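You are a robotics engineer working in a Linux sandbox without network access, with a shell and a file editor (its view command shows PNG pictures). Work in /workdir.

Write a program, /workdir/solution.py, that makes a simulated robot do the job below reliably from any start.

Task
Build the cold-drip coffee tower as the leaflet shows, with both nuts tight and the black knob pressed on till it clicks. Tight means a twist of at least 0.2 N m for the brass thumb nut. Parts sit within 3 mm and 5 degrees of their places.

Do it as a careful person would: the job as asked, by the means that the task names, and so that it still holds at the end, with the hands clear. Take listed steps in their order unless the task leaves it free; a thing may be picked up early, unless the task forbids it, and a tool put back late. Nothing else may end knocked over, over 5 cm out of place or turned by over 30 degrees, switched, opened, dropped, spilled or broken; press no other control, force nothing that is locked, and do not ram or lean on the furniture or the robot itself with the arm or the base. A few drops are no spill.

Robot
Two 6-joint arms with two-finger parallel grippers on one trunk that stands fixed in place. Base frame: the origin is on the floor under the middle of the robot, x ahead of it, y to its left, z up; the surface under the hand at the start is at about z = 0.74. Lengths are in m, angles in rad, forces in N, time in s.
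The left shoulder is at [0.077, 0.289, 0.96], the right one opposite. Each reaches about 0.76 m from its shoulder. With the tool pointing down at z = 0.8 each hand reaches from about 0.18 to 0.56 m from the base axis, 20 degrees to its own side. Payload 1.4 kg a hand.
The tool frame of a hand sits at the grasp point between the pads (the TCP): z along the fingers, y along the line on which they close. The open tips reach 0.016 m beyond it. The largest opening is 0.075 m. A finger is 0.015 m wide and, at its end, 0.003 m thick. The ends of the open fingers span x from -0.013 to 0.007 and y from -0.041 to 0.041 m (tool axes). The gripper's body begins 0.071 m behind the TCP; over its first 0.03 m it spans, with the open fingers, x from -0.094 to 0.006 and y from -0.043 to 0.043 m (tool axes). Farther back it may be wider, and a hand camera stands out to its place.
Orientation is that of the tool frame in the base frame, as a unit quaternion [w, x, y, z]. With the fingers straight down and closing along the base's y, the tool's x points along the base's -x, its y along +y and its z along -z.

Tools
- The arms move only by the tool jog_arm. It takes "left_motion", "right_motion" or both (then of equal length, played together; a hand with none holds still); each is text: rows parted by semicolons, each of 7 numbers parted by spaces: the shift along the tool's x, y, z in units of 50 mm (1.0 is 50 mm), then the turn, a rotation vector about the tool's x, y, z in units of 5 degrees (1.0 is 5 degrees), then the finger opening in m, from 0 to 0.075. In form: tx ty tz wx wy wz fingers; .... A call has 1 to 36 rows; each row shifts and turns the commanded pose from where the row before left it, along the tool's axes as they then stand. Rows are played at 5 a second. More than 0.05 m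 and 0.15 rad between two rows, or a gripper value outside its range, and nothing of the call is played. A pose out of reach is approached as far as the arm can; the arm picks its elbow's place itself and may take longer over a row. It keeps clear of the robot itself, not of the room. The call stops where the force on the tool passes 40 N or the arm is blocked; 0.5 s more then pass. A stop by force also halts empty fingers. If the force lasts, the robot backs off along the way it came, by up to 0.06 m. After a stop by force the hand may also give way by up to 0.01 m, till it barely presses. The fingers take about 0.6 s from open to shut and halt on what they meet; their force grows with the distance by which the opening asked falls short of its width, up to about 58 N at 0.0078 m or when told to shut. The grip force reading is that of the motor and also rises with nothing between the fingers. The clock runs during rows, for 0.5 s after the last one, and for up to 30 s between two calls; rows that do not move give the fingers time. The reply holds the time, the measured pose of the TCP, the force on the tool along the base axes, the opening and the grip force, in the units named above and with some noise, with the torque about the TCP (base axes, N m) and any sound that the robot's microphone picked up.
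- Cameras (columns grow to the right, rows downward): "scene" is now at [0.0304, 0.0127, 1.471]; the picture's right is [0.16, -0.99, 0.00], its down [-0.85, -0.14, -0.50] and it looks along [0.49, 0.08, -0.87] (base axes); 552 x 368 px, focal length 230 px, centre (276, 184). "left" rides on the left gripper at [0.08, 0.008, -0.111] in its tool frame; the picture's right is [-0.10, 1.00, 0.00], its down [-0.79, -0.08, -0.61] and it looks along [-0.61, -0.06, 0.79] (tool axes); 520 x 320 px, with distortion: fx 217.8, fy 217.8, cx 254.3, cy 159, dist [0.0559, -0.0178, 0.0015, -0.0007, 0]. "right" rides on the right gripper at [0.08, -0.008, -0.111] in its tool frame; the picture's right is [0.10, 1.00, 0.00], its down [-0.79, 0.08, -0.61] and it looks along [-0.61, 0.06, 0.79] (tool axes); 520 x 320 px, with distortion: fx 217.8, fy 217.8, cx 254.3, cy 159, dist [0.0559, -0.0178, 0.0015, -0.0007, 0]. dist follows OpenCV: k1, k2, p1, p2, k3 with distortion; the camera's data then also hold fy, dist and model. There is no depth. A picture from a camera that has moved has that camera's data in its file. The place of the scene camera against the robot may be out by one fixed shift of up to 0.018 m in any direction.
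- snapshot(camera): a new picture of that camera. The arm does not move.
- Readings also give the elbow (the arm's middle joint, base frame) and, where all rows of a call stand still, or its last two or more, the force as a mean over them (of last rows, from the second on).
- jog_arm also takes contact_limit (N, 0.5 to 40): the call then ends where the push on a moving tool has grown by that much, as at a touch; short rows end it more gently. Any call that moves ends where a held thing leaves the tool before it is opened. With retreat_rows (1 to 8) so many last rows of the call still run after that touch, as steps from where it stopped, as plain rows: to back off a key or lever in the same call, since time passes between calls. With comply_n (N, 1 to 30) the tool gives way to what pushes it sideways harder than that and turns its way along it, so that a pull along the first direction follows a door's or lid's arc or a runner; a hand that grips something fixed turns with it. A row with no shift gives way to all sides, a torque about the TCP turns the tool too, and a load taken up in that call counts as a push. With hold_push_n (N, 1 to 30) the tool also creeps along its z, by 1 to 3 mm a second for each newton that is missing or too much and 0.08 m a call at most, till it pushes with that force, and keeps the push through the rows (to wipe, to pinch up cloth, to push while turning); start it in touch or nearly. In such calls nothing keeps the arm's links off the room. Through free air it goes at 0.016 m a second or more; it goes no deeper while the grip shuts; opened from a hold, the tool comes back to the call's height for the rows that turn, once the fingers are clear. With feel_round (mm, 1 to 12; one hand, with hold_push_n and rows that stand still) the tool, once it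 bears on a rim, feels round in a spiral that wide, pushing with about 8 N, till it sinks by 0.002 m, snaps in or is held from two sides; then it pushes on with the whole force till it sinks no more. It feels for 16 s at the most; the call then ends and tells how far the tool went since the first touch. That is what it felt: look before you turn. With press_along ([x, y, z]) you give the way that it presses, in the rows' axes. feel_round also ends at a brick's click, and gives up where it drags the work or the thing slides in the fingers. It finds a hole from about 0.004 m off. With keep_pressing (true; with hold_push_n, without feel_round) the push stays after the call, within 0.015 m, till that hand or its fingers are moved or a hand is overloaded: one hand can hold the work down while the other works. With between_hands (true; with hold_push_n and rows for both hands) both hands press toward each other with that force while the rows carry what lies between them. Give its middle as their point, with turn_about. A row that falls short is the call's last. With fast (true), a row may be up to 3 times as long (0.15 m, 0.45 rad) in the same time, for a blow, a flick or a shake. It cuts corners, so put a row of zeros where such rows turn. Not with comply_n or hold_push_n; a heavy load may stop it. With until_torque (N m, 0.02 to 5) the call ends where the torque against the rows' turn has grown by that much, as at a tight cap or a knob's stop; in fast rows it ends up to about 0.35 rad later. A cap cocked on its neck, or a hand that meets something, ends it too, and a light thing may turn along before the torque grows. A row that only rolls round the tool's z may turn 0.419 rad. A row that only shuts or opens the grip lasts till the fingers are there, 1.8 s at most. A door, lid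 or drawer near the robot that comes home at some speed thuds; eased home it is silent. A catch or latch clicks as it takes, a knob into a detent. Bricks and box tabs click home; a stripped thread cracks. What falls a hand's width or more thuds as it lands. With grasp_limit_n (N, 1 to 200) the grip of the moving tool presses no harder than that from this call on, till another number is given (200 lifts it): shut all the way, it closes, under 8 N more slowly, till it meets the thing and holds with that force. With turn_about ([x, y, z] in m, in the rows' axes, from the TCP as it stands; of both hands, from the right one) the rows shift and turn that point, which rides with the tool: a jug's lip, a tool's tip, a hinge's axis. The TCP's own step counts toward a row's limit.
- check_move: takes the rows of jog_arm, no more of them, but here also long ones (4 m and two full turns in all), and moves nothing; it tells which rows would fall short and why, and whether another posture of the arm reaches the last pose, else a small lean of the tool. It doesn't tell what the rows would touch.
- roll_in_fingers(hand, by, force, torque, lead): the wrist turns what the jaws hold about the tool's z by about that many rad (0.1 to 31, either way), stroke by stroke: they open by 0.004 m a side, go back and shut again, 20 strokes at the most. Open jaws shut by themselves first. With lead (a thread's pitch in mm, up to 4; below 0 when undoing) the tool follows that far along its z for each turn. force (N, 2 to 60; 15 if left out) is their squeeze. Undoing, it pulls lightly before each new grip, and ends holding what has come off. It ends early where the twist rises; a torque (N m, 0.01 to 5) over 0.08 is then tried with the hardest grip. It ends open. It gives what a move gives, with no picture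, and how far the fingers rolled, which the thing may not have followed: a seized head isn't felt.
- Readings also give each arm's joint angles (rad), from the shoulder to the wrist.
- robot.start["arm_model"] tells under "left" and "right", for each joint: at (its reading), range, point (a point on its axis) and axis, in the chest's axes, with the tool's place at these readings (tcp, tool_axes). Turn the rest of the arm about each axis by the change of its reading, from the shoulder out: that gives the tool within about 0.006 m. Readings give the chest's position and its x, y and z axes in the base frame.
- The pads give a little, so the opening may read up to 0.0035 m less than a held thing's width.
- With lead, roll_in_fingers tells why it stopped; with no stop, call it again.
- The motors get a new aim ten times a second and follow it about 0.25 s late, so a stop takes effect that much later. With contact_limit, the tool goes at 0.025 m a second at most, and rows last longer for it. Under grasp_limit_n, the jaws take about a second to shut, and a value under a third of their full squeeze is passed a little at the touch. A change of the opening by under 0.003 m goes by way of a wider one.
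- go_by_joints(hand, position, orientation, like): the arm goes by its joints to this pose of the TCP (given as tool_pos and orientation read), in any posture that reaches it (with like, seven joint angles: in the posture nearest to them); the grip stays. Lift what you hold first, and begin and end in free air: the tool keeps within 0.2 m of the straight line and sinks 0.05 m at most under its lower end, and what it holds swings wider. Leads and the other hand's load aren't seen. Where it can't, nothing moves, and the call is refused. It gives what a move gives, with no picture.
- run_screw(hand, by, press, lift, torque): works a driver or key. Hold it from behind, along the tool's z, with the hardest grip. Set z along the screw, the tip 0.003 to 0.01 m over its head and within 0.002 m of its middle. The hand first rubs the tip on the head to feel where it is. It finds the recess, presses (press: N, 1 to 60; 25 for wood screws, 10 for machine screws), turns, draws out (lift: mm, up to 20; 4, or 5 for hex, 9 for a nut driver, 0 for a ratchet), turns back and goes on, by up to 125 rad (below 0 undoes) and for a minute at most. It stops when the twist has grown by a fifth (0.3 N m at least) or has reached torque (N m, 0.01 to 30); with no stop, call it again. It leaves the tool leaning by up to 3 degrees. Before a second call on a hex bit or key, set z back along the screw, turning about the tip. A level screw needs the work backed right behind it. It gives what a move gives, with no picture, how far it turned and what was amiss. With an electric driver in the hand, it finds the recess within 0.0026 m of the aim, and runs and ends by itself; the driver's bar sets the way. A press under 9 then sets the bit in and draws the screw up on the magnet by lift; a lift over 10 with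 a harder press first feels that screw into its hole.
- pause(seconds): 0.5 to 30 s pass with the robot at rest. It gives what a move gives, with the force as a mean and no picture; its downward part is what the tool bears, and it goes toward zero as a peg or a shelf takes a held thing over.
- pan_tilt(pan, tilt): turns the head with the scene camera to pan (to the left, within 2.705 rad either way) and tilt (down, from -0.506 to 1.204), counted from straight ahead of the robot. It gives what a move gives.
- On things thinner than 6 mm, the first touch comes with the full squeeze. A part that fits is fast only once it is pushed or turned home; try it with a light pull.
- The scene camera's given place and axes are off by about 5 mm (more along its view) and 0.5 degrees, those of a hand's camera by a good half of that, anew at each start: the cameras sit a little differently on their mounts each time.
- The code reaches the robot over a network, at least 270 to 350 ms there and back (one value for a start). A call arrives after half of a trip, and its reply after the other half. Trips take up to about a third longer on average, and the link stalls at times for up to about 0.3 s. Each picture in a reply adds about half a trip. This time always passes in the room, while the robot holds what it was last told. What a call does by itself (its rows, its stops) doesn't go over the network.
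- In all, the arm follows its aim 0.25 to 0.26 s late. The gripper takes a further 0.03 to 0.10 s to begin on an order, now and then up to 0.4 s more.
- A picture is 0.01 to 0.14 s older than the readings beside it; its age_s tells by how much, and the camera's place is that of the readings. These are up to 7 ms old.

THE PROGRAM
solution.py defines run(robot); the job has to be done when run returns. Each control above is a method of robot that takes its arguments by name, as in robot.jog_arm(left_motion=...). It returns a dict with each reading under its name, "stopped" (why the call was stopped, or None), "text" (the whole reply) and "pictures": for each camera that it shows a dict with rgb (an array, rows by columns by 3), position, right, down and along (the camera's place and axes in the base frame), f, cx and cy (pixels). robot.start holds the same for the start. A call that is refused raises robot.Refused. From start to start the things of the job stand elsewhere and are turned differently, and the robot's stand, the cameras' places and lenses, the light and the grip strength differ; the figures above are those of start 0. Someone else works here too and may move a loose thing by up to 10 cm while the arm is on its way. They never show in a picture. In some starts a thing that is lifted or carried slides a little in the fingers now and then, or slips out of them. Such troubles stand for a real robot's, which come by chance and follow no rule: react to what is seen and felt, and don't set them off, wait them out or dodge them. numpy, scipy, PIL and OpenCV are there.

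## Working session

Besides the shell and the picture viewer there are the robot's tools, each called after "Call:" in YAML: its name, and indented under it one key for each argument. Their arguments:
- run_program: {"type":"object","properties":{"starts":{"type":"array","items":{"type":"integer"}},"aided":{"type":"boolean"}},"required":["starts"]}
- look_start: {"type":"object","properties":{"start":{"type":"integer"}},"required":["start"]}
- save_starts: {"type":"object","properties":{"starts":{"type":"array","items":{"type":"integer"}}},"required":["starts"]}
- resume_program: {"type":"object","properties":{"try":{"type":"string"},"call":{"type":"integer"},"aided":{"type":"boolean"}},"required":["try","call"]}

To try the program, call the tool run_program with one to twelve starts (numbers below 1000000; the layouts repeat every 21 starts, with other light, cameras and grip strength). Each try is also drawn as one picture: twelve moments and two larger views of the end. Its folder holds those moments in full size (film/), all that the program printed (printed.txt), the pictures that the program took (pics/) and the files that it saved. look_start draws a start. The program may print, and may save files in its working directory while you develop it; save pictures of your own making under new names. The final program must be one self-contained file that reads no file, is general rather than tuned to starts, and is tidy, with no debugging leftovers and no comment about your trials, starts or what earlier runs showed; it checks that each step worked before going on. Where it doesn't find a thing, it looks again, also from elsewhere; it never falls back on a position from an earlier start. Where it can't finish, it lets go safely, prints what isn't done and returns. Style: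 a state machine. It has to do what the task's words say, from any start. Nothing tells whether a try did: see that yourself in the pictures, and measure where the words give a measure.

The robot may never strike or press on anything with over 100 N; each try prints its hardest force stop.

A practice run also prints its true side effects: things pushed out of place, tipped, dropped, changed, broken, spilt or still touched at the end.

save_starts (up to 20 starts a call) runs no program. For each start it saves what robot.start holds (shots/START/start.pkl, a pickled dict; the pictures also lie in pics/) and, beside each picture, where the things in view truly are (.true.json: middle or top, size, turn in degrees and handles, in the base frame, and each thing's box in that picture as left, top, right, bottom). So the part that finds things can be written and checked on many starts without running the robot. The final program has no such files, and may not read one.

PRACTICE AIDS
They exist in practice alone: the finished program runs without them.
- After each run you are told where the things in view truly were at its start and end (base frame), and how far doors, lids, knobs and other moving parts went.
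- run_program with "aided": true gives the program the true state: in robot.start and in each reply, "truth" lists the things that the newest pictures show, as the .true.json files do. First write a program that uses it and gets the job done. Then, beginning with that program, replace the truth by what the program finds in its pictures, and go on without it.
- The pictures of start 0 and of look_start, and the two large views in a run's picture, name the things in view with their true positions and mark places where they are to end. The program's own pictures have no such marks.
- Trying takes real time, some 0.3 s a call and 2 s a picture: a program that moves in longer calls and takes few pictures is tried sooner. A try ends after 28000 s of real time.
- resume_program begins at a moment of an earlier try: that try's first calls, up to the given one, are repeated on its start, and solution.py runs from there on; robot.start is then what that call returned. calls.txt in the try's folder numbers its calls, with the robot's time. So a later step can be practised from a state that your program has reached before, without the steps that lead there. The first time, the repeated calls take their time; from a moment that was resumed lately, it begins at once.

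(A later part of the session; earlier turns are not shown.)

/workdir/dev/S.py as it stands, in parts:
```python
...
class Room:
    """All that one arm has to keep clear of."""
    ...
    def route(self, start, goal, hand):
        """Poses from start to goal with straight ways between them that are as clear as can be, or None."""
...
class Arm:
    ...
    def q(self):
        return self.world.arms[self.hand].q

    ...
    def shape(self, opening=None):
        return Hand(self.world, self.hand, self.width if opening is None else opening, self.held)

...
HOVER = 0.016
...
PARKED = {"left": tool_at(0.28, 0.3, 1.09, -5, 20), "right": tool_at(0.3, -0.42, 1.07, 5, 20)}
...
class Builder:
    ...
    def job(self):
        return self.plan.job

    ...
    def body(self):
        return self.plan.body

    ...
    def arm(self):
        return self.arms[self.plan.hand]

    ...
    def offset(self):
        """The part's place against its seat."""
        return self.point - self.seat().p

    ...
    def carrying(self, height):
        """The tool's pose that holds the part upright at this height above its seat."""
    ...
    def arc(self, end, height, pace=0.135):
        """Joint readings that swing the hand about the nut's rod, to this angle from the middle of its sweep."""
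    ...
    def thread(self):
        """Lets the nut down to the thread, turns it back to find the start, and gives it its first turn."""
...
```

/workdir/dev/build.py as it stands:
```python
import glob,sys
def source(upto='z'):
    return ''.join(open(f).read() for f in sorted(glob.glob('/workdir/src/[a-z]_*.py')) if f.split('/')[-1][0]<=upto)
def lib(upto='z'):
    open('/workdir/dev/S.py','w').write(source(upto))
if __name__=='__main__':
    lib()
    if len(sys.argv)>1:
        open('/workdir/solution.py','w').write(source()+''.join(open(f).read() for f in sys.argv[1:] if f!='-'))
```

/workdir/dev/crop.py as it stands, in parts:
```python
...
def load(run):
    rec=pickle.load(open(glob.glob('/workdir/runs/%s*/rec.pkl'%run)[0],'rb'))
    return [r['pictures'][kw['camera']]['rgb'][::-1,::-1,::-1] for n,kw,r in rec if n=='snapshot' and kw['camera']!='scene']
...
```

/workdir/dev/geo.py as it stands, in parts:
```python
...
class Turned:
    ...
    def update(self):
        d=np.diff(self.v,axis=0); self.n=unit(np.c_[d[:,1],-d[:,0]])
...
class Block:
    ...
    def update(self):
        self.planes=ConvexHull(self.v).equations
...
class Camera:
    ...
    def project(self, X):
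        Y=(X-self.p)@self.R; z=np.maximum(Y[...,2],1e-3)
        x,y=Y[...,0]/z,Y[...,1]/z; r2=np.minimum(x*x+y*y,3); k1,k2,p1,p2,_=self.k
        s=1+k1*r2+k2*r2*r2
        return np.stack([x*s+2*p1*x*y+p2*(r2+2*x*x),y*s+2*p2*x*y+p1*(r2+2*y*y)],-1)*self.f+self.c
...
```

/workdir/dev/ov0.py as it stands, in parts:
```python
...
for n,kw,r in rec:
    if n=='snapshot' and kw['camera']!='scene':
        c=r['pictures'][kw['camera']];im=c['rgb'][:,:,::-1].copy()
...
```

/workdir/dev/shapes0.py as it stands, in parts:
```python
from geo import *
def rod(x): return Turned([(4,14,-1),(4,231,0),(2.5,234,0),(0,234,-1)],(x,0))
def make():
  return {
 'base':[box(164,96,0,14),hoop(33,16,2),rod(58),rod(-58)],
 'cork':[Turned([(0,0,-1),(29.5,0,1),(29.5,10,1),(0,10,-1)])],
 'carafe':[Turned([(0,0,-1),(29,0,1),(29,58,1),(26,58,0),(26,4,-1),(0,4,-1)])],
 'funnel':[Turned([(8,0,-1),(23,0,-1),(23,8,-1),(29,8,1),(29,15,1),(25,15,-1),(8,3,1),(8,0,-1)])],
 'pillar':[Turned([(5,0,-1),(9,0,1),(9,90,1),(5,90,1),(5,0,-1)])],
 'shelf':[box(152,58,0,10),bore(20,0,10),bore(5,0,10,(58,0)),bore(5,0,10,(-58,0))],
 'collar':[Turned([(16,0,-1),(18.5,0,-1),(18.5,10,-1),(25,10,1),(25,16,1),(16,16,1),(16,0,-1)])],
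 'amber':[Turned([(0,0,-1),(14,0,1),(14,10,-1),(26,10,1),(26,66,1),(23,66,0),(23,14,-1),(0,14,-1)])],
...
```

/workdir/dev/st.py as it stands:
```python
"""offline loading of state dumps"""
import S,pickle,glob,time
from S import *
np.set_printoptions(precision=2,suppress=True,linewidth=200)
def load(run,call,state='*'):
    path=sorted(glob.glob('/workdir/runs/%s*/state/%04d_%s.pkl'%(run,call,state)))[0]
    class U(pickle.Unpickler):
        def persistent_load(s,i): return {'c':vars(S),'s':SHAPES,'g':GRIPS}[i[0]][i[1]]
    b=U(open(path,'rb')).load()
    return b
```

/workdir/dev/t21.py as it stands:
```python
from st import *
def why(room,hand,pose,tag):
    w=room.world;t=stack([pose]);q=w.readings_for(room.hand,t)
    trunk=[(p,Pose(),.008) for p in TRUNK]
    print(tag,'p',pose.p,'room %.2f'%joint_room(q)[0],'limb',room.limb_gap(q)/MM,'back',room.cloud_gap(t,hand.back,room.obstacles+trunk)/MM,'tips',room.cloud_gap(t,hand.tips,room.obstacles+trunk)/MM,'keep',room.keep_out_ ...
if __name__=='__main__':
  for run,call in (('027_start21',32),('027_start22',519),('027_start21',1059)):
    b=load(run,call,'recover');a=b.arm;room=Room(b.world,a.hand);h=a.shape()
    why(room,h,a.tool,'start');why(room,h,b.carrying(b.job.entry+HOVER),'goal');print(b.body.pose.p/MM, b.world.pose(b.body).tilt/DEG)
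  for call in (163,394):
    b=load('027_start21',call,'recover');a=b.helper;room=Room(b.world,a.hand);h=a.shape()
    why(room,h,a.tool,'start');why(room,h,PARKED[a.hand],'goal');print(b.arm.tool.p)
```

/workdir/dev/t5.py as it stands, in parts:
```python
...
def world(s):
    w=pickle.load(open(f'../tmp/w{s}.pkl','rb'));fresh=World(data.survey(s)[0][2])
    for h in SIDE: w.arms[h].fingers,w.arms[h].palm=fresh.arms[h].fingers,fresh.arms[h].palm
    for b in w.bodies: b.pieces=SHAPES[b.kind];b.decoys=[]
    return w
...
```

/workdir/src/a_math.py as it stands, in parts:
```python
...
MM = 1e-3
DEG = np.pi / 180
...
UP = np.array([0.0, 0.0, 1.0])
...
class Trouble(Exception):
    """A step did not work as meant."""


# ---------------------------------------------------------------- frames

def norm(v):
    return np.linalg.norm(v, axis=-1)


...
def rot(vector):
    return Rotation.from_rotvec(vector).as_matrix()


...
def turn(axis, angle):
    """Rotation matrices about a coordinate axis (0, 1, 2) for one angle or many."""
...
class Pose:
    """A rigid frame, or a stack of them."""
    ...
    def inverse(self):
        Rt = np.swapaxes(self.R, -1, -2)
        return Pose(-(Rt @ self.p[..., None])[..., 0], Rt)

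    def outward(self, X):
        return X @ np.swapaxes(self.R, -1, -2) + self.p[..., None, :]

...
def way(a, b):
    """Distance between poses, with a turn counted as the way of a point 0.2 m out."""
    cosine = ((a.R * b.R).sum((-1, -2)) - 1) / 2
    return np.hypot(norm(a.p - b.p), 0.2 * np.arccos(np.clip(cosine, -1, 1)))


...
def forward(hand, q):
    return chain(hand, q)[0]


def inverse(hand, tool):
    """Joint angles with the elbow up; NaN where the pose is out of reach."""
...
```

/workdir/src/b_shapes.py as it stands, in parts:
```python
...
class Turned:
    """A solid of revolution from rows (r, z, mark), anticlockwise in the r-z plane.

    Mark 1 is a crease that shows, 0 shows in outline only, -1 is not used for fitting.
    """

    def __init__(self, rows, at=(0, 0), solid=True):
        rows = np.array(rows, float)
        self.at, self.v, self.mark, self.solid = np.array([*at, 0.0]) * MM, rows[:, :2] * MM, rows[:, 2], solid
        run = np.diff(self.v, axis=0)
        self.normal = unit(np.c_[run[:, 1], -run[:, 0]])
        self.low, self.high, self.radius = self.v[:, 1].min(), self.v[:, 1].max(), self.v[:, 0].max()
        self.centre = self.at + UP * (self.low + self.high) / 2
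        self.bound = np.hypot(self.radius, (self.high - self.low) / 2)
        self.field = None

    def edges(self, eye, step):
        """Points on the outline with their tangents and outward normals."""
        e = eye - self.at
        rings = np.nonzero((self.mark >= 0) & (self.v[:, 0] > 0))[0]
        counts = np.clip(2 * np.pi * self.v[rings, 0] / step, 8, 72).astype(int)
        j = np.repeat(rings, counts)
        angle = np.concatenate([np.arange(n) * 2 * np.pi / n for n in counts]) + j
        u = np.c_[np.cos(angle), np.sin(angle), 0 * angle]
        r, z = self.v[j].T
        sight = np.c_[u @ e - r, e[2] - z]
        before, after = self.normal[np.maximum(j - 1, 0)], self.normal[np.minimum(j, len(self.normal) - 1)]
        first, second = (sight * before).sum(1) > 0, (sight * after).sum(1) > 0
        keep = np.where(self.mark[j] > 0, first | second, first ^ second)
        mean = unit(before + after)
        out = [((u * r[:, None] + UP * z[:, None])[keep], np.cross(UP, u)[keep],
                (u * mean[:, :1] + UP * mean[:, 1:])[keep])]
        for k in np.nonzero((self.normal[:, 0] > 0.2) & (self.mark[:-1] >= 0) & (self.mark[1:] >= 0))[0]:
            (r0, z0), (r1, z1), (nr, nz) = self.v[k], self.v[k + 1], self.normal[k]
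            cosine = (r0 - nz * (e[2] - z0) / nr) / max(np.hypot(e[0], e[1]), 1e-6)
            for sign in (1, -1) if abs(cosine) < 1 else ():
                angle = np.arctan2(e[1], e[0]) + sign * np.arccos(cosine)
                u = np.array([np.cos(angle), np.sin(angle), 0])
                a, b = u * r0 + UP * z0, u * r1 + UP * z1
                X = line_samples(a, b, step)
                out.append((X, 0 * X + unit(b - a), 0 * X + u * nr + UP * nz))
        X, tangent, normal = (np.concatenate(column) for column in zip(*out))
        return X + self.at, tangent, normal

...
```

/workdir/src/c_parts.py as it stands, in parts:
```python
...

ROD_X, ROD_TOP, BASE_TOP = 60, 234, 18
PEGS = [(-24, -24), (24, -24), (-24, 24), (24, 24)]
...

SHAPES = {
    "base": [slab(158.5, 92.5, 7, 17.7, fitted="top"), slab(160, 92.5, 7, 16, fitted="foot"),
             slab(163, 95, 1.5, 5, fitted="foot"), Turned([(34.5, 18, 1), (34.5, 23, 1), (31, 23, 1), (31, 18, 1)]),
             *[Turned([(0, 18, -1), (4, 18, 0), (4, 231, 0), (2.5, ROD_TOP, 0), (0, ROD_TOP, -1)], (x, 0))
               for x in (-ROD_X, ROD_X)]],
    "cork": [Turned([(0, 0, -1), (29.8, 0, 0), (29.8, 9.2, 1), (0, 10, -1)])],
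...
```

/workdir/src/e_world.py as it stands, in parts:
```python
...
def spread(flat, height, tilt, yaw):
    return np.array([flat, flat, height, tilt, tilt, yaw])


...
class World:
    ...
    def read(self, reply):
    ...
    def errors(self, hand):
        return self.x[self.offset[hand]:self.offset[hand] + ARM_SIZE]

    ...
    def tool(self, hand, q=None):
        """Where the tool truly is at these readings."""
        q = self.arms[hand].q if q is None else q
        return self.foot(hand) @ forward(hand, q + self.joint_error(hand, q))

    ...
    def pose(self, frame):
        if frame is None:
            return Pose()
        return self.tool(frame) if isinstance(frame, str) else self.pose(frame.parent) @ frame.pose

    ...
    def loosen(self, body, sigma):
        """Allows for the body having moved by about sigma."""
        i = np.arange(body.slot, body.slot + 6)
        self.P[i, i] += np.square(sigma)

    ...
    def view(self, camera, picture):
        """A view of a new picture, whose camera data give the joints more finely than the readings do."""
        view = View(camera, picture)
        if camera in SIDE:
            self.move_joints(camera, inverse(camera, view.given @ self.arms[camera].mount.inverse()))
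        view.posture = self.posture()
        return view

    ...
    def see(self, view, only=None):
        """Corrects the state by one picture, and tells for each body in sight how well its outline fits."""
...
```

View /workdir/tmp/a.png

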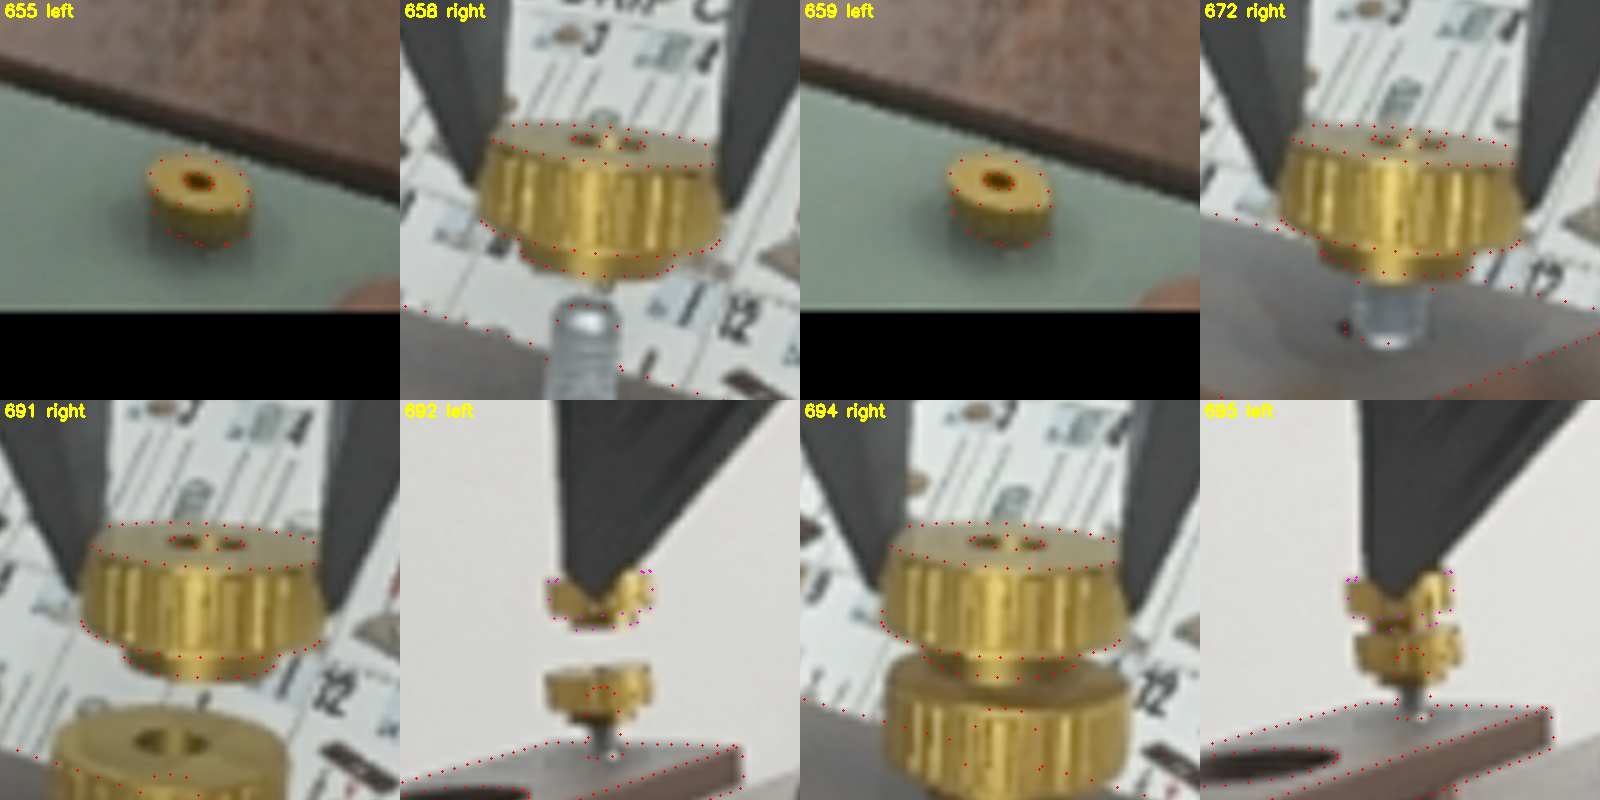

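```bash
cd /workdir/dev; ls ../runs/027_start21/state | grep -E '^06[67]' | tr '\n' ' '; cat > t23.py <<'E'
from st import *
r=pickle.load(open('/workdir/runs/027_start21/rec.pkl','rb'))
b=load('027_start21',674,'recover');w=b.world
print('hold',b.plan.hold.inverse().p/MM,b.body.pose.p/MM)
qe=b.arm.q.copy();print('end q',qe, 'yaw',(b.arm.tool@b.plan.hold.inverse()).yaw/DEG)
w.arms['right'].q=np.delete(r[670][2]['right_joint angles'],2);print('start q',b.arm.q,b.offset()/MM,(b.arm.tool@b.plan.hold.inverse()).yaw/DEG)
P=b.arc(b.plan.sweep,b.offset()[2]);print(P)
print(r[673][2]['text'])
E
python3 t23.py
```

```text
0667_enter.pkl 0670_thread.pkl 0674_recover.pkl 0676_choose.pkl 0677_approach.pkl hold [ 8.34 -0.   20.11] [ 9.17  0.13 20.2 ]
end q [ 0.44  0.69  0.91  1.29  0.84 -1.21] yaw 99.91337439294237
start q [0.66 0.24 1.72 0.34 1.62 0.02] [-1.53  0.49  6.25] 35.6884264343165
[[ 0.63  0.27  1.65  0.42  1.52 -0.04]
 [ 0.61  0.28  1.64  0.43  1.43 -0.13]
 [ 0.58  0.29  1.62  0.45  1.34 -0.22]
 [ 0.56  0.31  1.58  0.49  1.25 -0.33]
 [ 0.53  0.34  1.53  0.55  1.16 -0.44]
 [ 0.51  0.39  1.47  0.63  1.07 -0.57]
 [ 0.5   0.43  1.39  0.73  0.99 -0.7 ]
 [ 0.48  0.49  1.29  0.85  0.93 -0.83]
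 [ 0.47  0.56  1.18  0.98  0.88 -0.97]
 [ 0.46  0.63  1.06  1.11  0.84 -1.09]
 [ 0.46  0.7   0.93  1.25  0.82 -1.21]]
time: 1420.5
left_tool_pos: [0.2967, 0.1562, 1.0077]
left_orientation: [0.409, 0.331, 0.828, -0.194]
left_wrist_force: [-0.9, -0.1, -0.3]
left_torque: [0.01, -0.01, 0.02]
left_opening: 0.075
left_grasp_force: 0.0
left_joint angles: [0.361, -0.616, 0.0, 2.375, 0.496, 1.203, -0.222]
left_elbow: [-0.0645, 0.345, 1.1719]
right_tool_pos: [0.4576, -0.0257, 0.9918]
right_orientation: [-0.239, 0.709, -0.599, -0.283]
right_wrist_force: [1.3, 0.5, 1.4]
right_torque: [-0.01, -0.02, 0.03]
right_opening: 0.0002
right_grasp_force: 0.0
right_joint angles: [0.438, 0.693, 0.0, 0.913, 1.286, 0.845, -1.206]
right_elbow: [0.2306, -0.219, 1.1658]
right joints allow a turn about the tool's z of: [3.316, -0.698]
chest position: [-0.0001, -0.0001, 0.9601]
chest axes: [[1.0, 0.0, 0.0], [0.0, 1.0, 0.0], [0.0, 0.0, 1.0]]
head pan, tilt: [0.276, 1.061]
stopped in row 13 (right hand): the held thing left the tool; the commanded pose is now the measured one
```

```bash
cd /workdir/dev; cat > t23.py <<'E'
from st import *
np.set_printoptions(precision=3)
r=pickle.load(open('/workdir/runs/027_start21/rec.pkl','rb'))
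b=load('027_start21',670,'thread');w=b.world;a=b.arm
cmd=forward('right',a.command);print('friction',a.friction.x.T*1e3)
seat=b.seat().p
def nut(q): return ((w.tool('right',q)@b.body.pose).p-seat)/MM
for i in (670,673):
  for row in r[i][1]['right_motion'].split(';'):
    v=np.array(row.split(),float);cmd=cmd@Pose(v[:3]*.05,rot(v[3:6]*5*DEG));q=inverse('right',cmd)
    print(i,q,nut(q))
  q=np.delete(r[i][2]['right_joint angles'],2);print('meas',q,nut(q))
print(w.errors('right')[:30].reshape(5,6))
for i in (675,676): q=np.delete(r[i][2]['right_joint angles'],2);print('meas',q,nut(q))
print(w.pose(b.base).p,w.pose(b.base).yaw/DEG); b=load('027_start21',677,'approach');c=load('027_start21',810,'recover');print(c.world.pose(c.base).p,c.world.pose(c.base).yaw/DEG)
E
python3 t23.py
```

```text
friction [[  4.413  -5.436  -4.582 -10.414   2.465   0.415]
 [  7.422  18.696  18.133  15.408  15.56   13.962]]
670 [0.667 0.263 1.738 0.314 1.634 0.024] [ -0.757  -1.824 -11.215]
670 [0.667 0.267 1.742 0.325 1.633 0.024] [ -3.392  -3.721 -15.928]
670 [0.667 0.271 1.745 0.335 1.632 0.025] [ -6.074  -5.654 -20.572]
670 [0.667 0.271 1.745 0.335 1.632 0.025] [ -6.074  -5.654 -20.572]
meas [0.663 0.237 1.716 0.337 1.62  0.024] [-0.607 -0.61   6.294]
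673 [ 0.648  0.28   1.688  0.386  1.54  -0.044] [-5.66   0.261 -9.801]
673 [ 0.63   0.296  1.621  0.446  1.449 -0.113] [-5.295  6.118  1.021]
673 [ 0.607  0.307  1.614  0.477  1.36  -0.205] [-9.934  3.702 -4.099]
673 [ 0.583  0.324  1.597  0.524  1.266 -0.306] [-14.9     0.886  -9.075]
673 [ 0.559  0.346  1.563  0.579  1.173 -0.419] [-17.109  -0.586  -9.613]
673 [ 0.535  0.377  1.514  0.653  1.084 -0.541] [-19.199  -2.34  -10.03 ]
673 [ 0.514  0.419  1.449  0.748  1.004 -0.67 ] [-21.012  -4.182 -10.205]
673 [ 0.496  0.469  1.367  0.86   0.935 -0.804] [-22.404  -5.902 -10.054]
673 [ 0.481  0.528  1.27   0.985  0.881 -0.938] [-23.266  -7.325  -9.571]
673 [ 0.471  0.594  1.16   1.119  0.84  -1.068] [-23.578  -8.359  -8.847]
673 [ 0.463  0.666  1.039  1.254  0.811 -1.189] [-23.47   -9.02   -8.036]
673 [ 0.458  0.742  0.908  1.295  0.804 -1.224] [-5.714 -2.203 -6.594]
673 [ 0.458  0.742  0.908  1.295  0.804 -1.224] [-5.714 -2.203 -6.594]
meas [ 0.438  0.693  0.913  1.286  0.845 -1.206] [  3.436 -15.633  11.21 ]
[[-0.011  0.003 -0.009  0.022 -0.015 -0.014]
 [ 0.     0.001  0.001  0.004  0.005  0.   ]
 [ 0.002  0.005  0.004  0.001 -0.007  0.002]
 [-0.001 -0.    -0.001 -0.    -0.001 -0.   ]
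 [-0.001  0.     0.    -0.     0.    -0.   ]]
meas [ 0.436  0.693  0.913  1.286  0.845 -1.206] [  3.988 -16.427  11.217]
meas [ 0.436  0.693  0.913  1.286  0.845 -1.206] [  3.988 -16.427  11.217]
[0.449 0.049 0.74 ] 95.53532135739832
[0.449 0.049 0.74 ] 95.43750667441458
```

```bash
cd /workdir/dev; cat > t24.py <<'E'
from t21 import *
for call in (163,394):
    b=load('027_start21',call,'recover');a=b.helper;room=Room(b.world,a.hand);h=a.shape()
    why(room,h,a.tool,'start');why(room,h,PARKED[a.hand],'goal');print(b.arm.tool.p, b.arm.q)
    print([room.route(a.tool,PARKED[a.hand],h) is not None for _ in range(3)])
b=load('027_start21',1059,'recover');a=b.arm;room=Room(b.world,a.hand);h=a.shape()
why(room,h,a.tool,'start');why(room,h,b.carrying(b.job.entry+HOVER),'goal');print(b.body.pose.p/MM, b.world.pose(b.body).tilt/DEG)
E
python3 t24.py; cat t5.py data.py; ls ../shots | tr '\n' ' '
```

```text
start p [0.46 0.05 0.87] room 0.57 limb [32.61] back [-1.] tips [17.31] keep [30.] load None [ 0.49  0.7   1.31  0.97  1.15 -1.19]
goal p [0.28 0.3  1.09] room 0.06 limb [87.] back [30.] tips [30.] keep [30.] load None [-0.01 -0.24  1.59  1.47  1.56 -0.04]
[0.31 0.03 0.9 ] [1.08 0.25 1.93 0.44 2.08 0.74]
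[False, False, False]
start p [0.45 0.05 0.95] room 0.47 limb [76.78] back [25.78] tips [12.59] keep [30.] load None [ 0.55  0.59  1.17  1.07  1.45 -0.32]
goal p [0.28 0.3  1.09] room 0.06 limb [87.06] back [30.] tips [30.] keep [30.] load None [-0.01 -0.24  1.58  1.47  1.56 -0.04]
[ 0.36 -0.01  0.95] [ 0.85 -0.02  2.24 -0.05  1.76  0.15]
[False, False, False]
start p [0.33 0.14 0.78] room 0.84 limb [66.65] back [10.36] tips [27.58] keep [30.] load [24.42] [ 1.03  0.71  2.08 -0.7   1.56  0.02]
goal p [0.33 0.15 0.77] room 0.77 limb [63.82] back [-4.14] tips [19.26] keep [30.] load [15.97] [ 1.04  0.78  2.05 -0.77  1.56  0.02]
[16.15  0.22  7.52] 2.451665207012545
from viz import *
import sys,t3
def world(s):
    w=pickle.load(open(f'../tmp/w{s}.pkl','rb'));fresh=World(data.survey(s)[0][2])
    for h in SIDE: w.arms[h].fingers,w.arms[h].palm=fresh.arms[h].fingers,fresh.arms[h].palm
    for b in w.bodies: b.pieces=SHAPES[b.kind];b.decoys=[]
    return w
if __name__=='__main__':
  for s in map(int,sys.argv[1:]):
    w=world(s);base=w.of_kind('base')[0];out=[];t=time.time()
    for job in leaflet_jobs():
        seat=w.pose(base)@Pose(job.place);C=[b for b in w.of_kind(job.kind) if not b.built]
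        for k in range(5):
            p=best_plan(w,job,seat,C,[])
            if p is None or not p.job.spot: break
            out.append('[%s %s%d %.1f/%.1f %s]'%(p.body.kind,p.hand[0],round(p.pitch/DEG),p.take_cost,p.cost,(p.job.spot.p[:2]/MM).round()));w.put(p.body,None,p.job.spot,spread(1e-3,1e-3,.01,.01))
        b=p.body if p else C[0];w.put(b,base,Pose(job.place),spread(1e-3,1e-3,.01,.01));b.built=True
        if p is None or p.take_cost>2 or p.cost>7 or job.kind=='knob': out.append(job.kind[:4]+(':%s%d %.1f/%.1f'%(p.hand[0],round(p.pitch/DEG),p.take_cost,p.cost) if p else ':NONE'))
    print(s,'%.0fs'%(time.time()-t),' '.join(out),flush=True)
import pickle,glob
def survey(s): return pickle.load(open(glob.glob(f'/workdir/runs/00[78]_start{s+21}/rec.pkl')[0],'rb'))
def run(n,s='*'): return pickle.load(open(glob.glob(f'/workdir/runs/{n:03d}_start{s}/rec.pkl')[0],'rb'))
NAMES={'tower base':'base','cork mat':'cork','glass carafe':'carafe','white funnel lid':'funnel','wooden pillar':'pillar','tower shelf':'shelf','black collar':'collar','amber grounds cylinder':'amber','ceramic filter disc':'filter','steel drip dish':'dish','blue water flask':'flask'}
def truth(s): return [(NAMES[t['name']],t['centre'][0],t['centre'][1],t['yaw']) for t in survey(s)[0][2]['truth']]
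0 1 10 11 12 13 14 15 16 17 18 19 2 3 4 5 6 7 8 9 
```

```bash
cd /workdir; cp -r src tmp/src_ctx7; cat > tmp/ed1.py <<'E'
import re
def sub(f,a,b,n=1):
    p='/workdir/src/'+f;s=open(p).read();assert s.count(a)>=1,(f,a);assert n==0 or s.count(a)==n,(f,a,s.count(a));open(p,'w').write(s.replace(a,b))
E
cat > tmp/e1.py <<'E'
from ed1 import sub
sub('a_math.py','''    """A step did not work as meant."""
''','''    """A step did not work as meant."""


class Blocked(Trouble):
    """An arm met something in its way."""
''')
sub('b_shapes.py','''    Mark 1 is a crease that shows, 0 shows in outline only, -1 is not used for fitting.
    """

    def __init__(self, rows, at=(0, 0), solid=True):
        rows = np.array(rows, float)
''','''    Mark 1 is a crease that shows, 0 shows in outline only, -1 is not used for fitting. The more trust,
    the more points the outline gets.
    """

    def __init__(self, rows, at=(0, 0), solid=True, trust=1.0):
        rows, self.trust = np.array(rows, float), trust
''')
sub('b_shapes.py','''        e = eye - self.at
        rings''','''        e, step = eye - self.at, step / self.trust
        rings''')
sub('c_parts.py','ROD_X, ROD_TOP, BASE_TOP = 60, 234, 18','ROD_X, ROD_TOP, THREAD_END = 60, 234, 217')
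sub('c_parts.py','''             *[Turned([(0, 18, -1), (4, 18, 0), (4, 231, 0), (2.5, ROD_TOP, 0), (0, ROD_TOP, -1)], (x, 0))
               for x in (-ROD_X, ROD_X)]],''','''             *rod(-ROD_X), *rod(ROD_X)],''')
sub('c_parts.py','''
SHAPES = {''','''

def rod(x):
    """The polished shaft, whose highlights pass for edges, and the dull thread."""
    return [Turned([(0, 18, -1), (4, 18, 0), (4, THREAD_END, 0), (0, THREAD_END, -1)], (x, 0), trust=0.2),
            Turned([(0, THREAD_END, -1), (4, THREAD_END, 1), (4, 232, 0), (2.5, ROD_TOP, 0), (0, ROD_TOP, -1)], (x, 0),
                   trust=2)]


SHAPES = {''')
E
cd tmp; python3 e1.py; grep -n BASE_TOP ../src/*.py; cd ../dev; python3 build.py; grep -n " align \| carry " ../runs/027_start26/log.txt | sed -n '/^[0-9]*:\(29\|30\|31\)[0-9] /p' | cut -c1-130 | head -12; ls ../runs/027_start26/state | grep -E '^0(29|30|31)' | tr '\n' ' '; ls ../runs/027_start26/see | grep -E '^0(29|30|31)' | tr '\n' ' '
```

```text
172:307 660 carry 0.75 [  2.6   2.  140.8] [ 4.8 -0.  20.2] 0.53
173:311 665 align 0.77 [  0.8  -1.4 132.2] 0.93 [ 0.  14.9  0.   5.9  3.8 -3.3] [0.2 0.2 0.2]
174:312 668 align 0.77 [ -1.3   0.5 131.8] 0.69 [ 0.  15.   0.  -4.4  1.4 -0.6] [0.3 0.3 0.3]
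175:313 670 align 0.77 [ -1.3   0.3 131.9] 0.68 [ 0.  15.2  0.  -3.8  2.4 -0.5] [0.3 0.3 0.3]
176:314 671 align 0.77 [  0.4   0.6 132.3] 0.99 [ 0.  15.4  0.   1.2 -4.1 -1. ] [0.3 0.3 0.3]
177:315 673 align 0.77 [  0.5   0.6 132.3] 0.99 [ 0.  15.4  0.   1.4 -4.3 -1.1] [0.3 0.3 0.3]
178:316 674 align 0.77 [ -0.6  -1.3 131.9] 0.38 [ 0.  14.8  0.   1.4  7.6 -0.6] [0.3 0.3 0.4]
179:317 676 align 0.77 [  0.2  -0.3 132.2] 0.74 [ 0.  15.3  0.   2.4  0.6 -0.9] [0.3 0.4 0.4]
180:318 678 align 0.77 [  0.1  -0.4 132.2] 0.72 [ 0.  15.3  0.   2.2  1.6 -0.7] [0.3 0.4 0.4]
0297_grasp.pkl 0303_carry.pkl 0308_align.pkl 0319_enter.pkl 0294_left.pkl 0295_scene.pkl 0297_left.pkl 0306_left.pkl 0307_right.pkl 0310_left.pkl 0311_right.pkl 
```

Call:
save_starts:
  starts: [26,21,22]

```text
shots/26: start.pkl, pics/000_scene.true.json, pics/000_right.true.json, pics/000_left.true.json
shots/21: start.pkl, pics/000_scene.true.json, pics/000_right.true.json, pics/000_left.true.json
shots/22: start.pkl, pics/000_scene.true.json, pics/000_right.true.json, pics/000_left.true.json
```

```bash
cd /workdir/dev; cat > rp.py <<'E'
"""offline replay of pictures on a dumped state"""
from st import *
import cv2
def record(run): return pickle.load(open(glob.glob('/workdir/runs/%s*/rec.pkl'%run)[0],'rb'))
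def views(b,run,lo,hi,rec=None):
    rec=rec or record(run);start=pickle.load(open('/workdir/shots/%s/start.pkl'%run.split('start')[1],'rb'));w=b.world
    for n in range(lo+1,hi+1):
        name,kw,rep=rec[n-1]
        if name!='snapshot': w.read(rep);continue
        cam=kw['camera'];f=glob.glob('/workdir/runs/%s*/see/%04d_%s.pkl'%(run,n,cam))
        if not f: continue
        pic=dict(start['pictures'][cam]);pic['rgb']=cv2.imdecode(pickle.load(open(f[0],'rb'))[1],1)
        if cam!='scene':
            g=forward(cam,w.arms[cam].q)@w.arms[cam].mount;pic.update(position=g.p,right=g.R[:,0],down=g.R[:,1],along=g.R[:,2])
        v=w.view(cam,pic);v.number=n;yield v
def tile(w,v,res,centre,half=35,size=400):
    c=v.project(centre);s=size/2/half;sg=1 if v.camera=='scene' else -1
    M=np.array([[sg*s,0,size/2-sg*s*c[0]],[0,sg*s,size/2-sg*s*c[1]]]);im=cv2.warpAffine(v.rgb[:,:,::-1].copy(),M,(size,size),flags=cv2.INTER_CUBIC)
    for body,sg_ in res.items():
        for x,y in v.project(w.pose(body).outward(sg_.X))@M[:,:2].T+M[:,2]: cv2.circle(im,(int(round(x)),int(round(y))),1,(0,0,255),-1)
    cv2.putText(im,'%d %s'%(v.number,v.camera),(4,16),0,.55,(0,255,255),2);return im
def sheet(ims,cols=4):
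    while len(ims)%cols: ims.append(ims[0]*0)
    cv2.imwrite('/workdir/tmp/a.png',np.vstack([np.hstack(ims[i:i+cols]) for i in range(0,len(ims),cols)]))
E
cat > t25.py <<'E'
from rp import *
run='027_start26';b=load(run,303,'carry');w=b.world;ims=[]
print(w.pose(b.base).p/MM,w.pose(b.base).yaw/DEG,[(j.name,(j.body.pose.p/MM)[:2]) for j in b.jobs if j.body])
for v in views(b,run,303,311):
    res=w.see(v);print(v.number,b.offset()/MM,w.pose(b.base).p/MM,w.pose(b.base).yaw/DEG,(w.pose(b.body).yaw-b.seat().yaw)/DEG%180,{k.kind:round(s.fit,2) for k,s in res.items() if k.built or k is b.base})
    ims.append(tile(w,v,res,w.pose(b.base).p+UP*(.2 if v.camera=='right' else .15),50 if v.camera=='right' else 130))
sheet(ims)
E
python3 t25.py
```

```text
[428.46  93.14 739.87] 91.52581114230102 [('cork mat', array([ 0.43, -1.99])), ('carafe', array([3.04, 2.12])), ('funnel lid', array([3.5 , 1.71])), ('lower pillar 1', array([-60.99,   0.12])), ('lower pillar 2', array([59.66,  0.69]))]
306 [  2.13   1.63 140.54] [428.45  93.15 739.87] 91.52943926762579 0.8743819752256373 {'base': 0.28, 'funnel': 0.73, 'pillar': 0.43}
307 [  1.34   1.54 140.74] [428.49  93.09 739.87] 91.56244127054923 0.6272814690852887 {'base': 0.62, 'pillar': 0.24}
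310 [ -0.28  -1.53 132.16] [428.46  93.08 739.87] 91.57351694355849 177.67583272442906 {'base': 0.47, 'funnel': 0.8, 'pillar': 0.48}
311 [ -0.38  -1.61 132.11] [428.46  93.07 739.87] 91.59879101867259 177.7136223175785 {'base': 0.59, 'pillar': 0.27}
```

View /workdir/tmp/a.png

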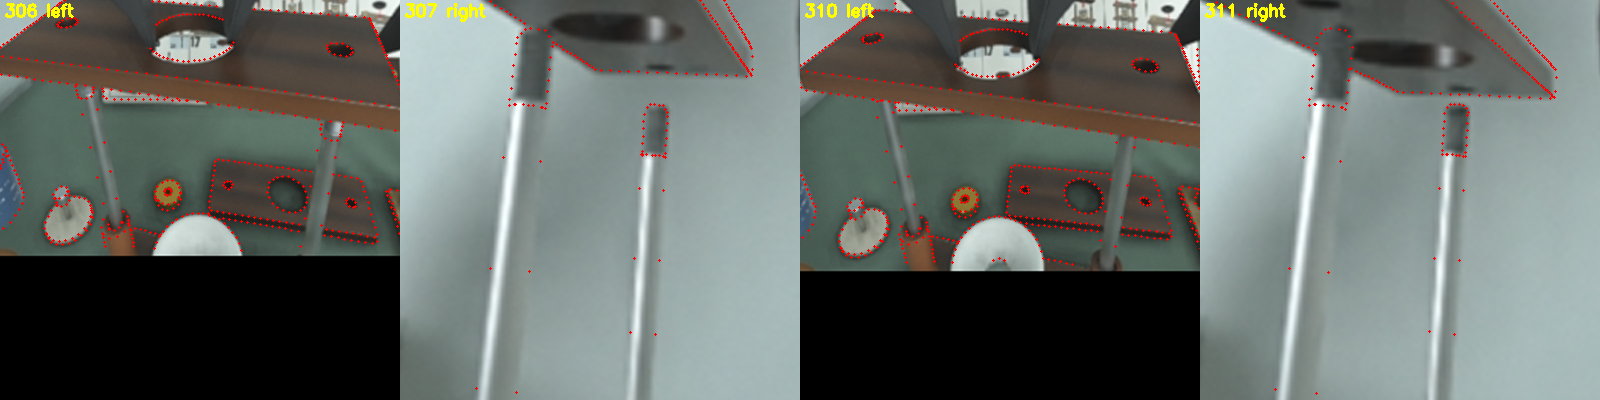

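```bash
cd /workdir/dev; cat > t25.py <<'E'
from rp import *
run='027_start26';ims=[];rec=record(run)
for sig in (0,(.0015,.015),(.003,.04),(.007,.1)):
    b=load(run,303,'carry');w=b.world
    if sig: w.loosen(b.base,spread(sig[0],0,0,sig[1]))
    for v in views(b,run,303,311,rec):
        res=w.see(v);print(sig,v.number,b.offset()/MM,w.pose(b.base).p/MM,'%.2f'%(w.pose(b.base).yaw/DEG),[(k.kind,round(s.fit,2)) for k,s in res.items() if k.built or k is b.base])
        if sig==(.003,.04): ims.append(tile(w,v,res,w.pose(b.base).p+UP*(.2 if v.camera=='right' else .15),50 if v.camera=='right' else 130))
sheet(ims)
for n,(name,kw,rep) in enumerate(rec[:330]):
    for t in rep.get('truth',[]):
        if t['name']=='tower base':
            x=(t['centre'][:2],t['yaw'])
            if x!=globals().get('last'): print(n+1,x)
            last=x
E
python3 t25.py; grep -n "CHECK\|SETB\|MOVED" ../runs/027_start26/log.txt | cut -c1-120 | head -14
```

```text
0 306 [  2.13   1.63 140.54] [428.45  93.15 739.87] 91.53 [('base', 0.28), ('funnel', 0.73), ('pillar', 0.43)]
0 307 [  1.34   1.54 140.74] [428.49  93.09 739.87] 91.56 [('base', 0.62), ('pillar', 0.24)]
0 310 [ -0.28  -1.53 132.16] [428.46  93.08 739.87] 91.57 [('base', 0.47), ('funnel', 0.8), ('pillar', 0.48)]
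0 311 [ -0.38  -1.61 132.11] [428.46  93.07 739.87] 91.60 [('base', 0.59), ('pillar', 0.27)]
(0.0015, 0.015) 306 [  0.51   2.72 140.41] [430.08  92.04 739.87] 91.54 [('base', 0.52), ('funnel', 0.26), ('pillar', 0.6)]
(0.0015, 0.015) 307 [ -0.24   2.78 140.66] [430.13  91.82 739.87] 91.88 [('base', 0.63), ('pillar', 0.23)]
(0.0015, 0.015) 310 [ -1.92  -0.47 132.04] [430.15  91.94 739.87] 91.93 [('base', 0.62), ('funnel', 0.27), ('pillar', 0.57)]
(0.0015, 0.015) 311 [ -2.    -0.52 132.04] [430.14  91.89 739.87] 91.99 [('base', 0.63), ('pillar', 0.36)]
(0.003, 0.04) 306 [  3.16   1.9  140.54] [427.36  92.83 739.87] 88.78 [('base', 0.53), ('funnel', 0.97), ('pillar', 0.64)]
(0.003, 0.04) 307 [  2.28   2.   140.76] [427.56  92.61 739.87] 89.33 [('base', 0.51), ('pillar', 0.23)]
(0.003, 0.04) 310 [  0.66  -1.31 132.13] [427.52  92.78 739.87] 89.26 [('base', 0.58), ('funnel', 0.93), ('pillar', 0.64)]
(0.003, 0.04) 311 [  0.6   -1.37 132.15] [427.5   92.75 739.87] 89.32 [('base', 0.52), ('pillar', 0.37)]
(0.007, 0.1) 306 [  3.19   1.92 140.54] [427.35  92.83 739.87] 88.72 [('base', 0.53), ('funnel', 0.98), ('pillar', 0.64)]
(0.007, 0.1) 307 [  2.22   2.05 140.74] [427.65  92.57 739.87] 89.40 [('base', 0.51), ('pillar', 0.23)]
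(0.007, 0.1) 310 [  0.63  -1.27 132.11] [427.58  92.75 739.87] 89.30 [('base', 0.58), ('funnel', 0.93), ('pillar', 0.65)]
(0.007, 0.1) 311 [  0.56  -1.32 132.13] [427.57  92.72 739.87] 89.37 [('base', 0.51), ('pillar', 0.38)]
1 ([0.433, 0.097], -90.0)
48 ([0.433, 0.095], -90.0)
117 ([0.432, 0.095], -90.0)
148 ([0.431, 0.095], -89.0)
214 ([0.43, 0.094], -88.0)
27:33 69 MOVED collar [-3.6 -1.5  0. ] 0.68
29:33 69 MOVED carafe [-5.5 -6.5  0. ] 0.54
42:52 104 CHECK cork mat 0.61 [-0.  -1.5  0.6] 2.94 [1.5 0.  0.6] 0.51
45:62 131 MOVED lid [ 0.  -5.6  0.1] 0.57
53:71 145 SETBACK approach the carafe is not where it was
66:107 219 MOVED flask [57.3  4.2 -0.1] 0.67
77:121 244 CHECK carafe 0.60 [ 3.7  0.  -0.3] 0.39 [-0.1  3.7 -0.3] 0.60
78:121 244 SETBACK check the carafe does not sit right
95:152 298 CHECK carafe 0.60 [ 2.2  1.1 -0.2] 0.44 [-1.2  2.1 -0.2] 0.61
98:162 324 MOVED lid [-2.2  0.3  0. ] 0.58
104:166 334 SETBACK grasp the left arm stopped in row 8 (left hand): the held thing left the tool; the commanded pose is
125:218 436 CHECK funnel lid 0.79 [ 3.2  1.  -1. ] 0.83 [ 0.1  1.2 -1. ] 0.73
139:246 507 CHECK lower pillar 1 0.70 [-0.9  0.2 -0.1] 0.40 [-0.1 -0.9 -0.1] 0.69
161:286 602 MOVED rack [-3.4  1.5 -0. ] 0.66
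```

```bash
cd /workdir/dev; cat > t26.py <<'E'
from rp import *
import sys
for run in sys.argv[1:]:
    rec=record(run);cur={};out=None
    for n,(name,kw,rep) in enumerate(rec):
        for t in rep.get('truth',[]): cur[t['name']]=t
        B=cur.get('tower base')
        if not B: continue
        R=turn(2,B['yaw']*DEG+np.pi*(B['yaw']<0))[:2,:2]
        o=[(k.split()[-1],tuple(((np.array(t['centre'][:2])-B['centre'][:2])@R/MM).round().astype(int).tolist())) for k,t in cur.items() if k!='tower base' and norm(np.array(t['centre'][:2])-B['centre'][:2])<.012 and t['centre'][2]<.86]
        o=(B['centre'][:2],B['yaw'],o)
        if o!=out: print(run[-2:],n+1,*o)
        out=o
E
python3 t26.py 027_start26 | cut -c1-150; python3 - <<'E'
import pickle
r=pickle.load(open('/workdir/runs/027_start26/rec.pkl','rb'))
print([t['name'] for t in r[305][2]['truth']]);print(r[305][2]['truth'][0])
E
```

```text
26 1 [0.433, 0.097] -90.0 []
26 34 [0.433, 0.097] -90.0 [('mat', (0, 2))]
26 35 [0.433, 0.097] -90.0 [('mat', (2, 2))]
26 40 [0.433, 0.097] -90.0 [('mat', (2, 1))]
26 46 [0.433, 0.097] -90.0 [('mat', (1, 2))]
26 48 [0.433, 0.095] -90.0 [('mat', (2, 0))]
26 104 [0.433, 0.095] -90.0 [('mat', (2, 0)), ('carafe', (2, 2))]
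26 105 [0.433, 0.095] -90.0 [('mat', (2, 0)), ('carafe', (1, 3))]
26 108 [0.433, 0.095] -90.0 [('mat', (2, 0)), ('carafe', (3, 2))]
26 109 [0.433, 0.095] -90.0 [('mat', (2, 0)), ('carafe', (2, 1))]
26 111 [0.433, 0.095] -90.0 [('mat', (2, 0)), ('carafe', (1, 2))]
26 117 [0.432, 0.095] -90.0 [('mat', (1, 0)), ('carafe', (2, 2))]
26 118 [0.432, 0.095] -90.0 [('mat', (1, 0)), ('carafe', (4, 2))]
26 134 [0.432, 0.095] -90.0 [('mat', (1, 0)), ('carafe', (3, 3))]
26 135 [0.432, 0.095] -90.0 [('mat', (1, 0)), ('carafe', (0, 5))]
26 138 [0.432, 0.095] -90.0 [('mat', (1, 0)), ('carafe', (1, 4))]
26 139 [0.432, 0.095] -90.0 [('mat', (1, 0)), ('carafe', (3, 2))]
26 140 [0.432, 0.095] -90.0 [('mat', (1, 0)), ('carafe', (-1, 4))]
26 141 [0.432, 0.095] -90.0 [('mat', (1, 0)), ('carafe', (1, 3))]
26 142 [0.432, 0.095] -90.0 [('mat', (1, 0)), ('carafe', (2, 4))]
26 144 [0.432, 0.095] -90.0 [('mat', (1, -1)), ('carafe', (1, 4))]
26 145 [0.432, 0.095] -90.0 [('mat', (1, -1)), ('carafe', (1, 2))]
26 148 [0.431, 0.095] -89.0 [('mat', (1, -1)), ('carafe', (2, 3))]
26 200 [0.431, 0.095] -89.0 [('mat', (1, -1)), ('carafe', (2, 3)), ('lid', (0, 4))]
26 201 [0.431, 0.095] -89.0 [('mat', (1, -1)), ('carafe', (2, 3)), ('lid', (0, 2))]
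26 204 [0.431, 0.095] -89.0 [('mat', (1, -1)), ('carafe', (2, 3)), ('lid', (1, 2))]
26 206 [0.431, 0.095] -89.0 [('mat', (1, -1)), ('carafe', (2, 3)), ('lid', (2, 2))]
26 207 [0.431, 0.095] -89.0 [('mat', (1, -1)), ('carafe', (2, 3)), ('lid', (1, 3))]
26 208 [0.431, 0.095] -89.0 [('mat', (1, -1)), ('carafe', (2, 3)), ('lid', (2, 2))]
26 210 [0.431, 0.095] -89.0 [('mat', (1, -1)), ('carafe', (2, 3)), ('lid', (3, 2))]
26 211 [0.431, 0.095] -89.0 [('mat', (1, -1)), ('carafe', (3, 2)), ('lid', (3, 2))]
26 212 [0.431, 0.095] -89.0 [('mat', (1, -1)), ('carafe', (3, 2)), ('lid', (2, 2))]
26 213 [0.431, 0.095] -89.0 [('mat', (1, -1)), ('carafe', (2, 2)), ('lid', (2, 3))]
26 214 [0.43, 0.094] -88.0 [('mat', (1, 0)), ('carafe', (5, 3)), ('lid', (5, 4))]
26 240 [0.43, 0.094] -88.0 [('mat', (1, -1)), ('carafe', (4, 3)), ('lid', (4, 3))]
26 280 [0.43, 0.094] -88.0 [('mat', (1, -1)), ('carafe', (4, 3)), ('lid', (5, 3))]
26 345 [0.43, 0.094] -88.0 [('mat', (1, -1)), ('carafe', (4, 3)), ('lid', (4, 3))]
26 347 [0.431, 0.093] -88.0 [('mat', (1, 0)), ('carafe', (5, 6)), ('lid', (6, 6)), ('shelf', (-1, -1))]
26 350 [0.431, 0.093] -88.0 [('mat', (1, 0)), ('carafe', (5, 6)), ('lid', (6, 6)), ('shelf', (0, -1))]
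26 358 [0.431, 0.093] -88.0 [('mat', (1, 0)), ('carafe', (5, 6)), ('lid', (6, 6)), ('shelf', (1, -1))]
26 359 [0.431, 0.093] -88.0 [('mat', (1, 0)), ('carafe', (5, 6)), ('lid', (6, 6))]
26 523 [0.432, 0.093] -88.0 [('mat', (1, 1)), ('carafe', (5, 7)), ('lid', (6, 7))]
26 524 [0.431, 0.093] -88.0 [('mat', (1, 0)), ('carafe', (5, 6)), ('lid', (6, 6))]
26 532 [0.432, 0.093] -88.0 [('mat', (1, 1)), ('carafe', (5, 7)), ('lid', (6, 7))]
['tower base', 'cork mat', 'glass carafe', 'white funnel lid', 'wooden pillar', 'wooden pillar', 'wooden pillar', 'wooden pillar', 'tower shelf', 'black collar', 'tower shelf', 'black collar', 'amber grounds cylinder', 'ceramic filter disc', 'steel drip dish', 'blue water flask']
{'name': 'tower base', 'centre': [0.43, 0.094, 0.857], 'size': [0.164, 0.096, 0.234], 'yaw': -88.0, 'tilt': 0, 'foot_top_z': [0.74, 0.974]}
```

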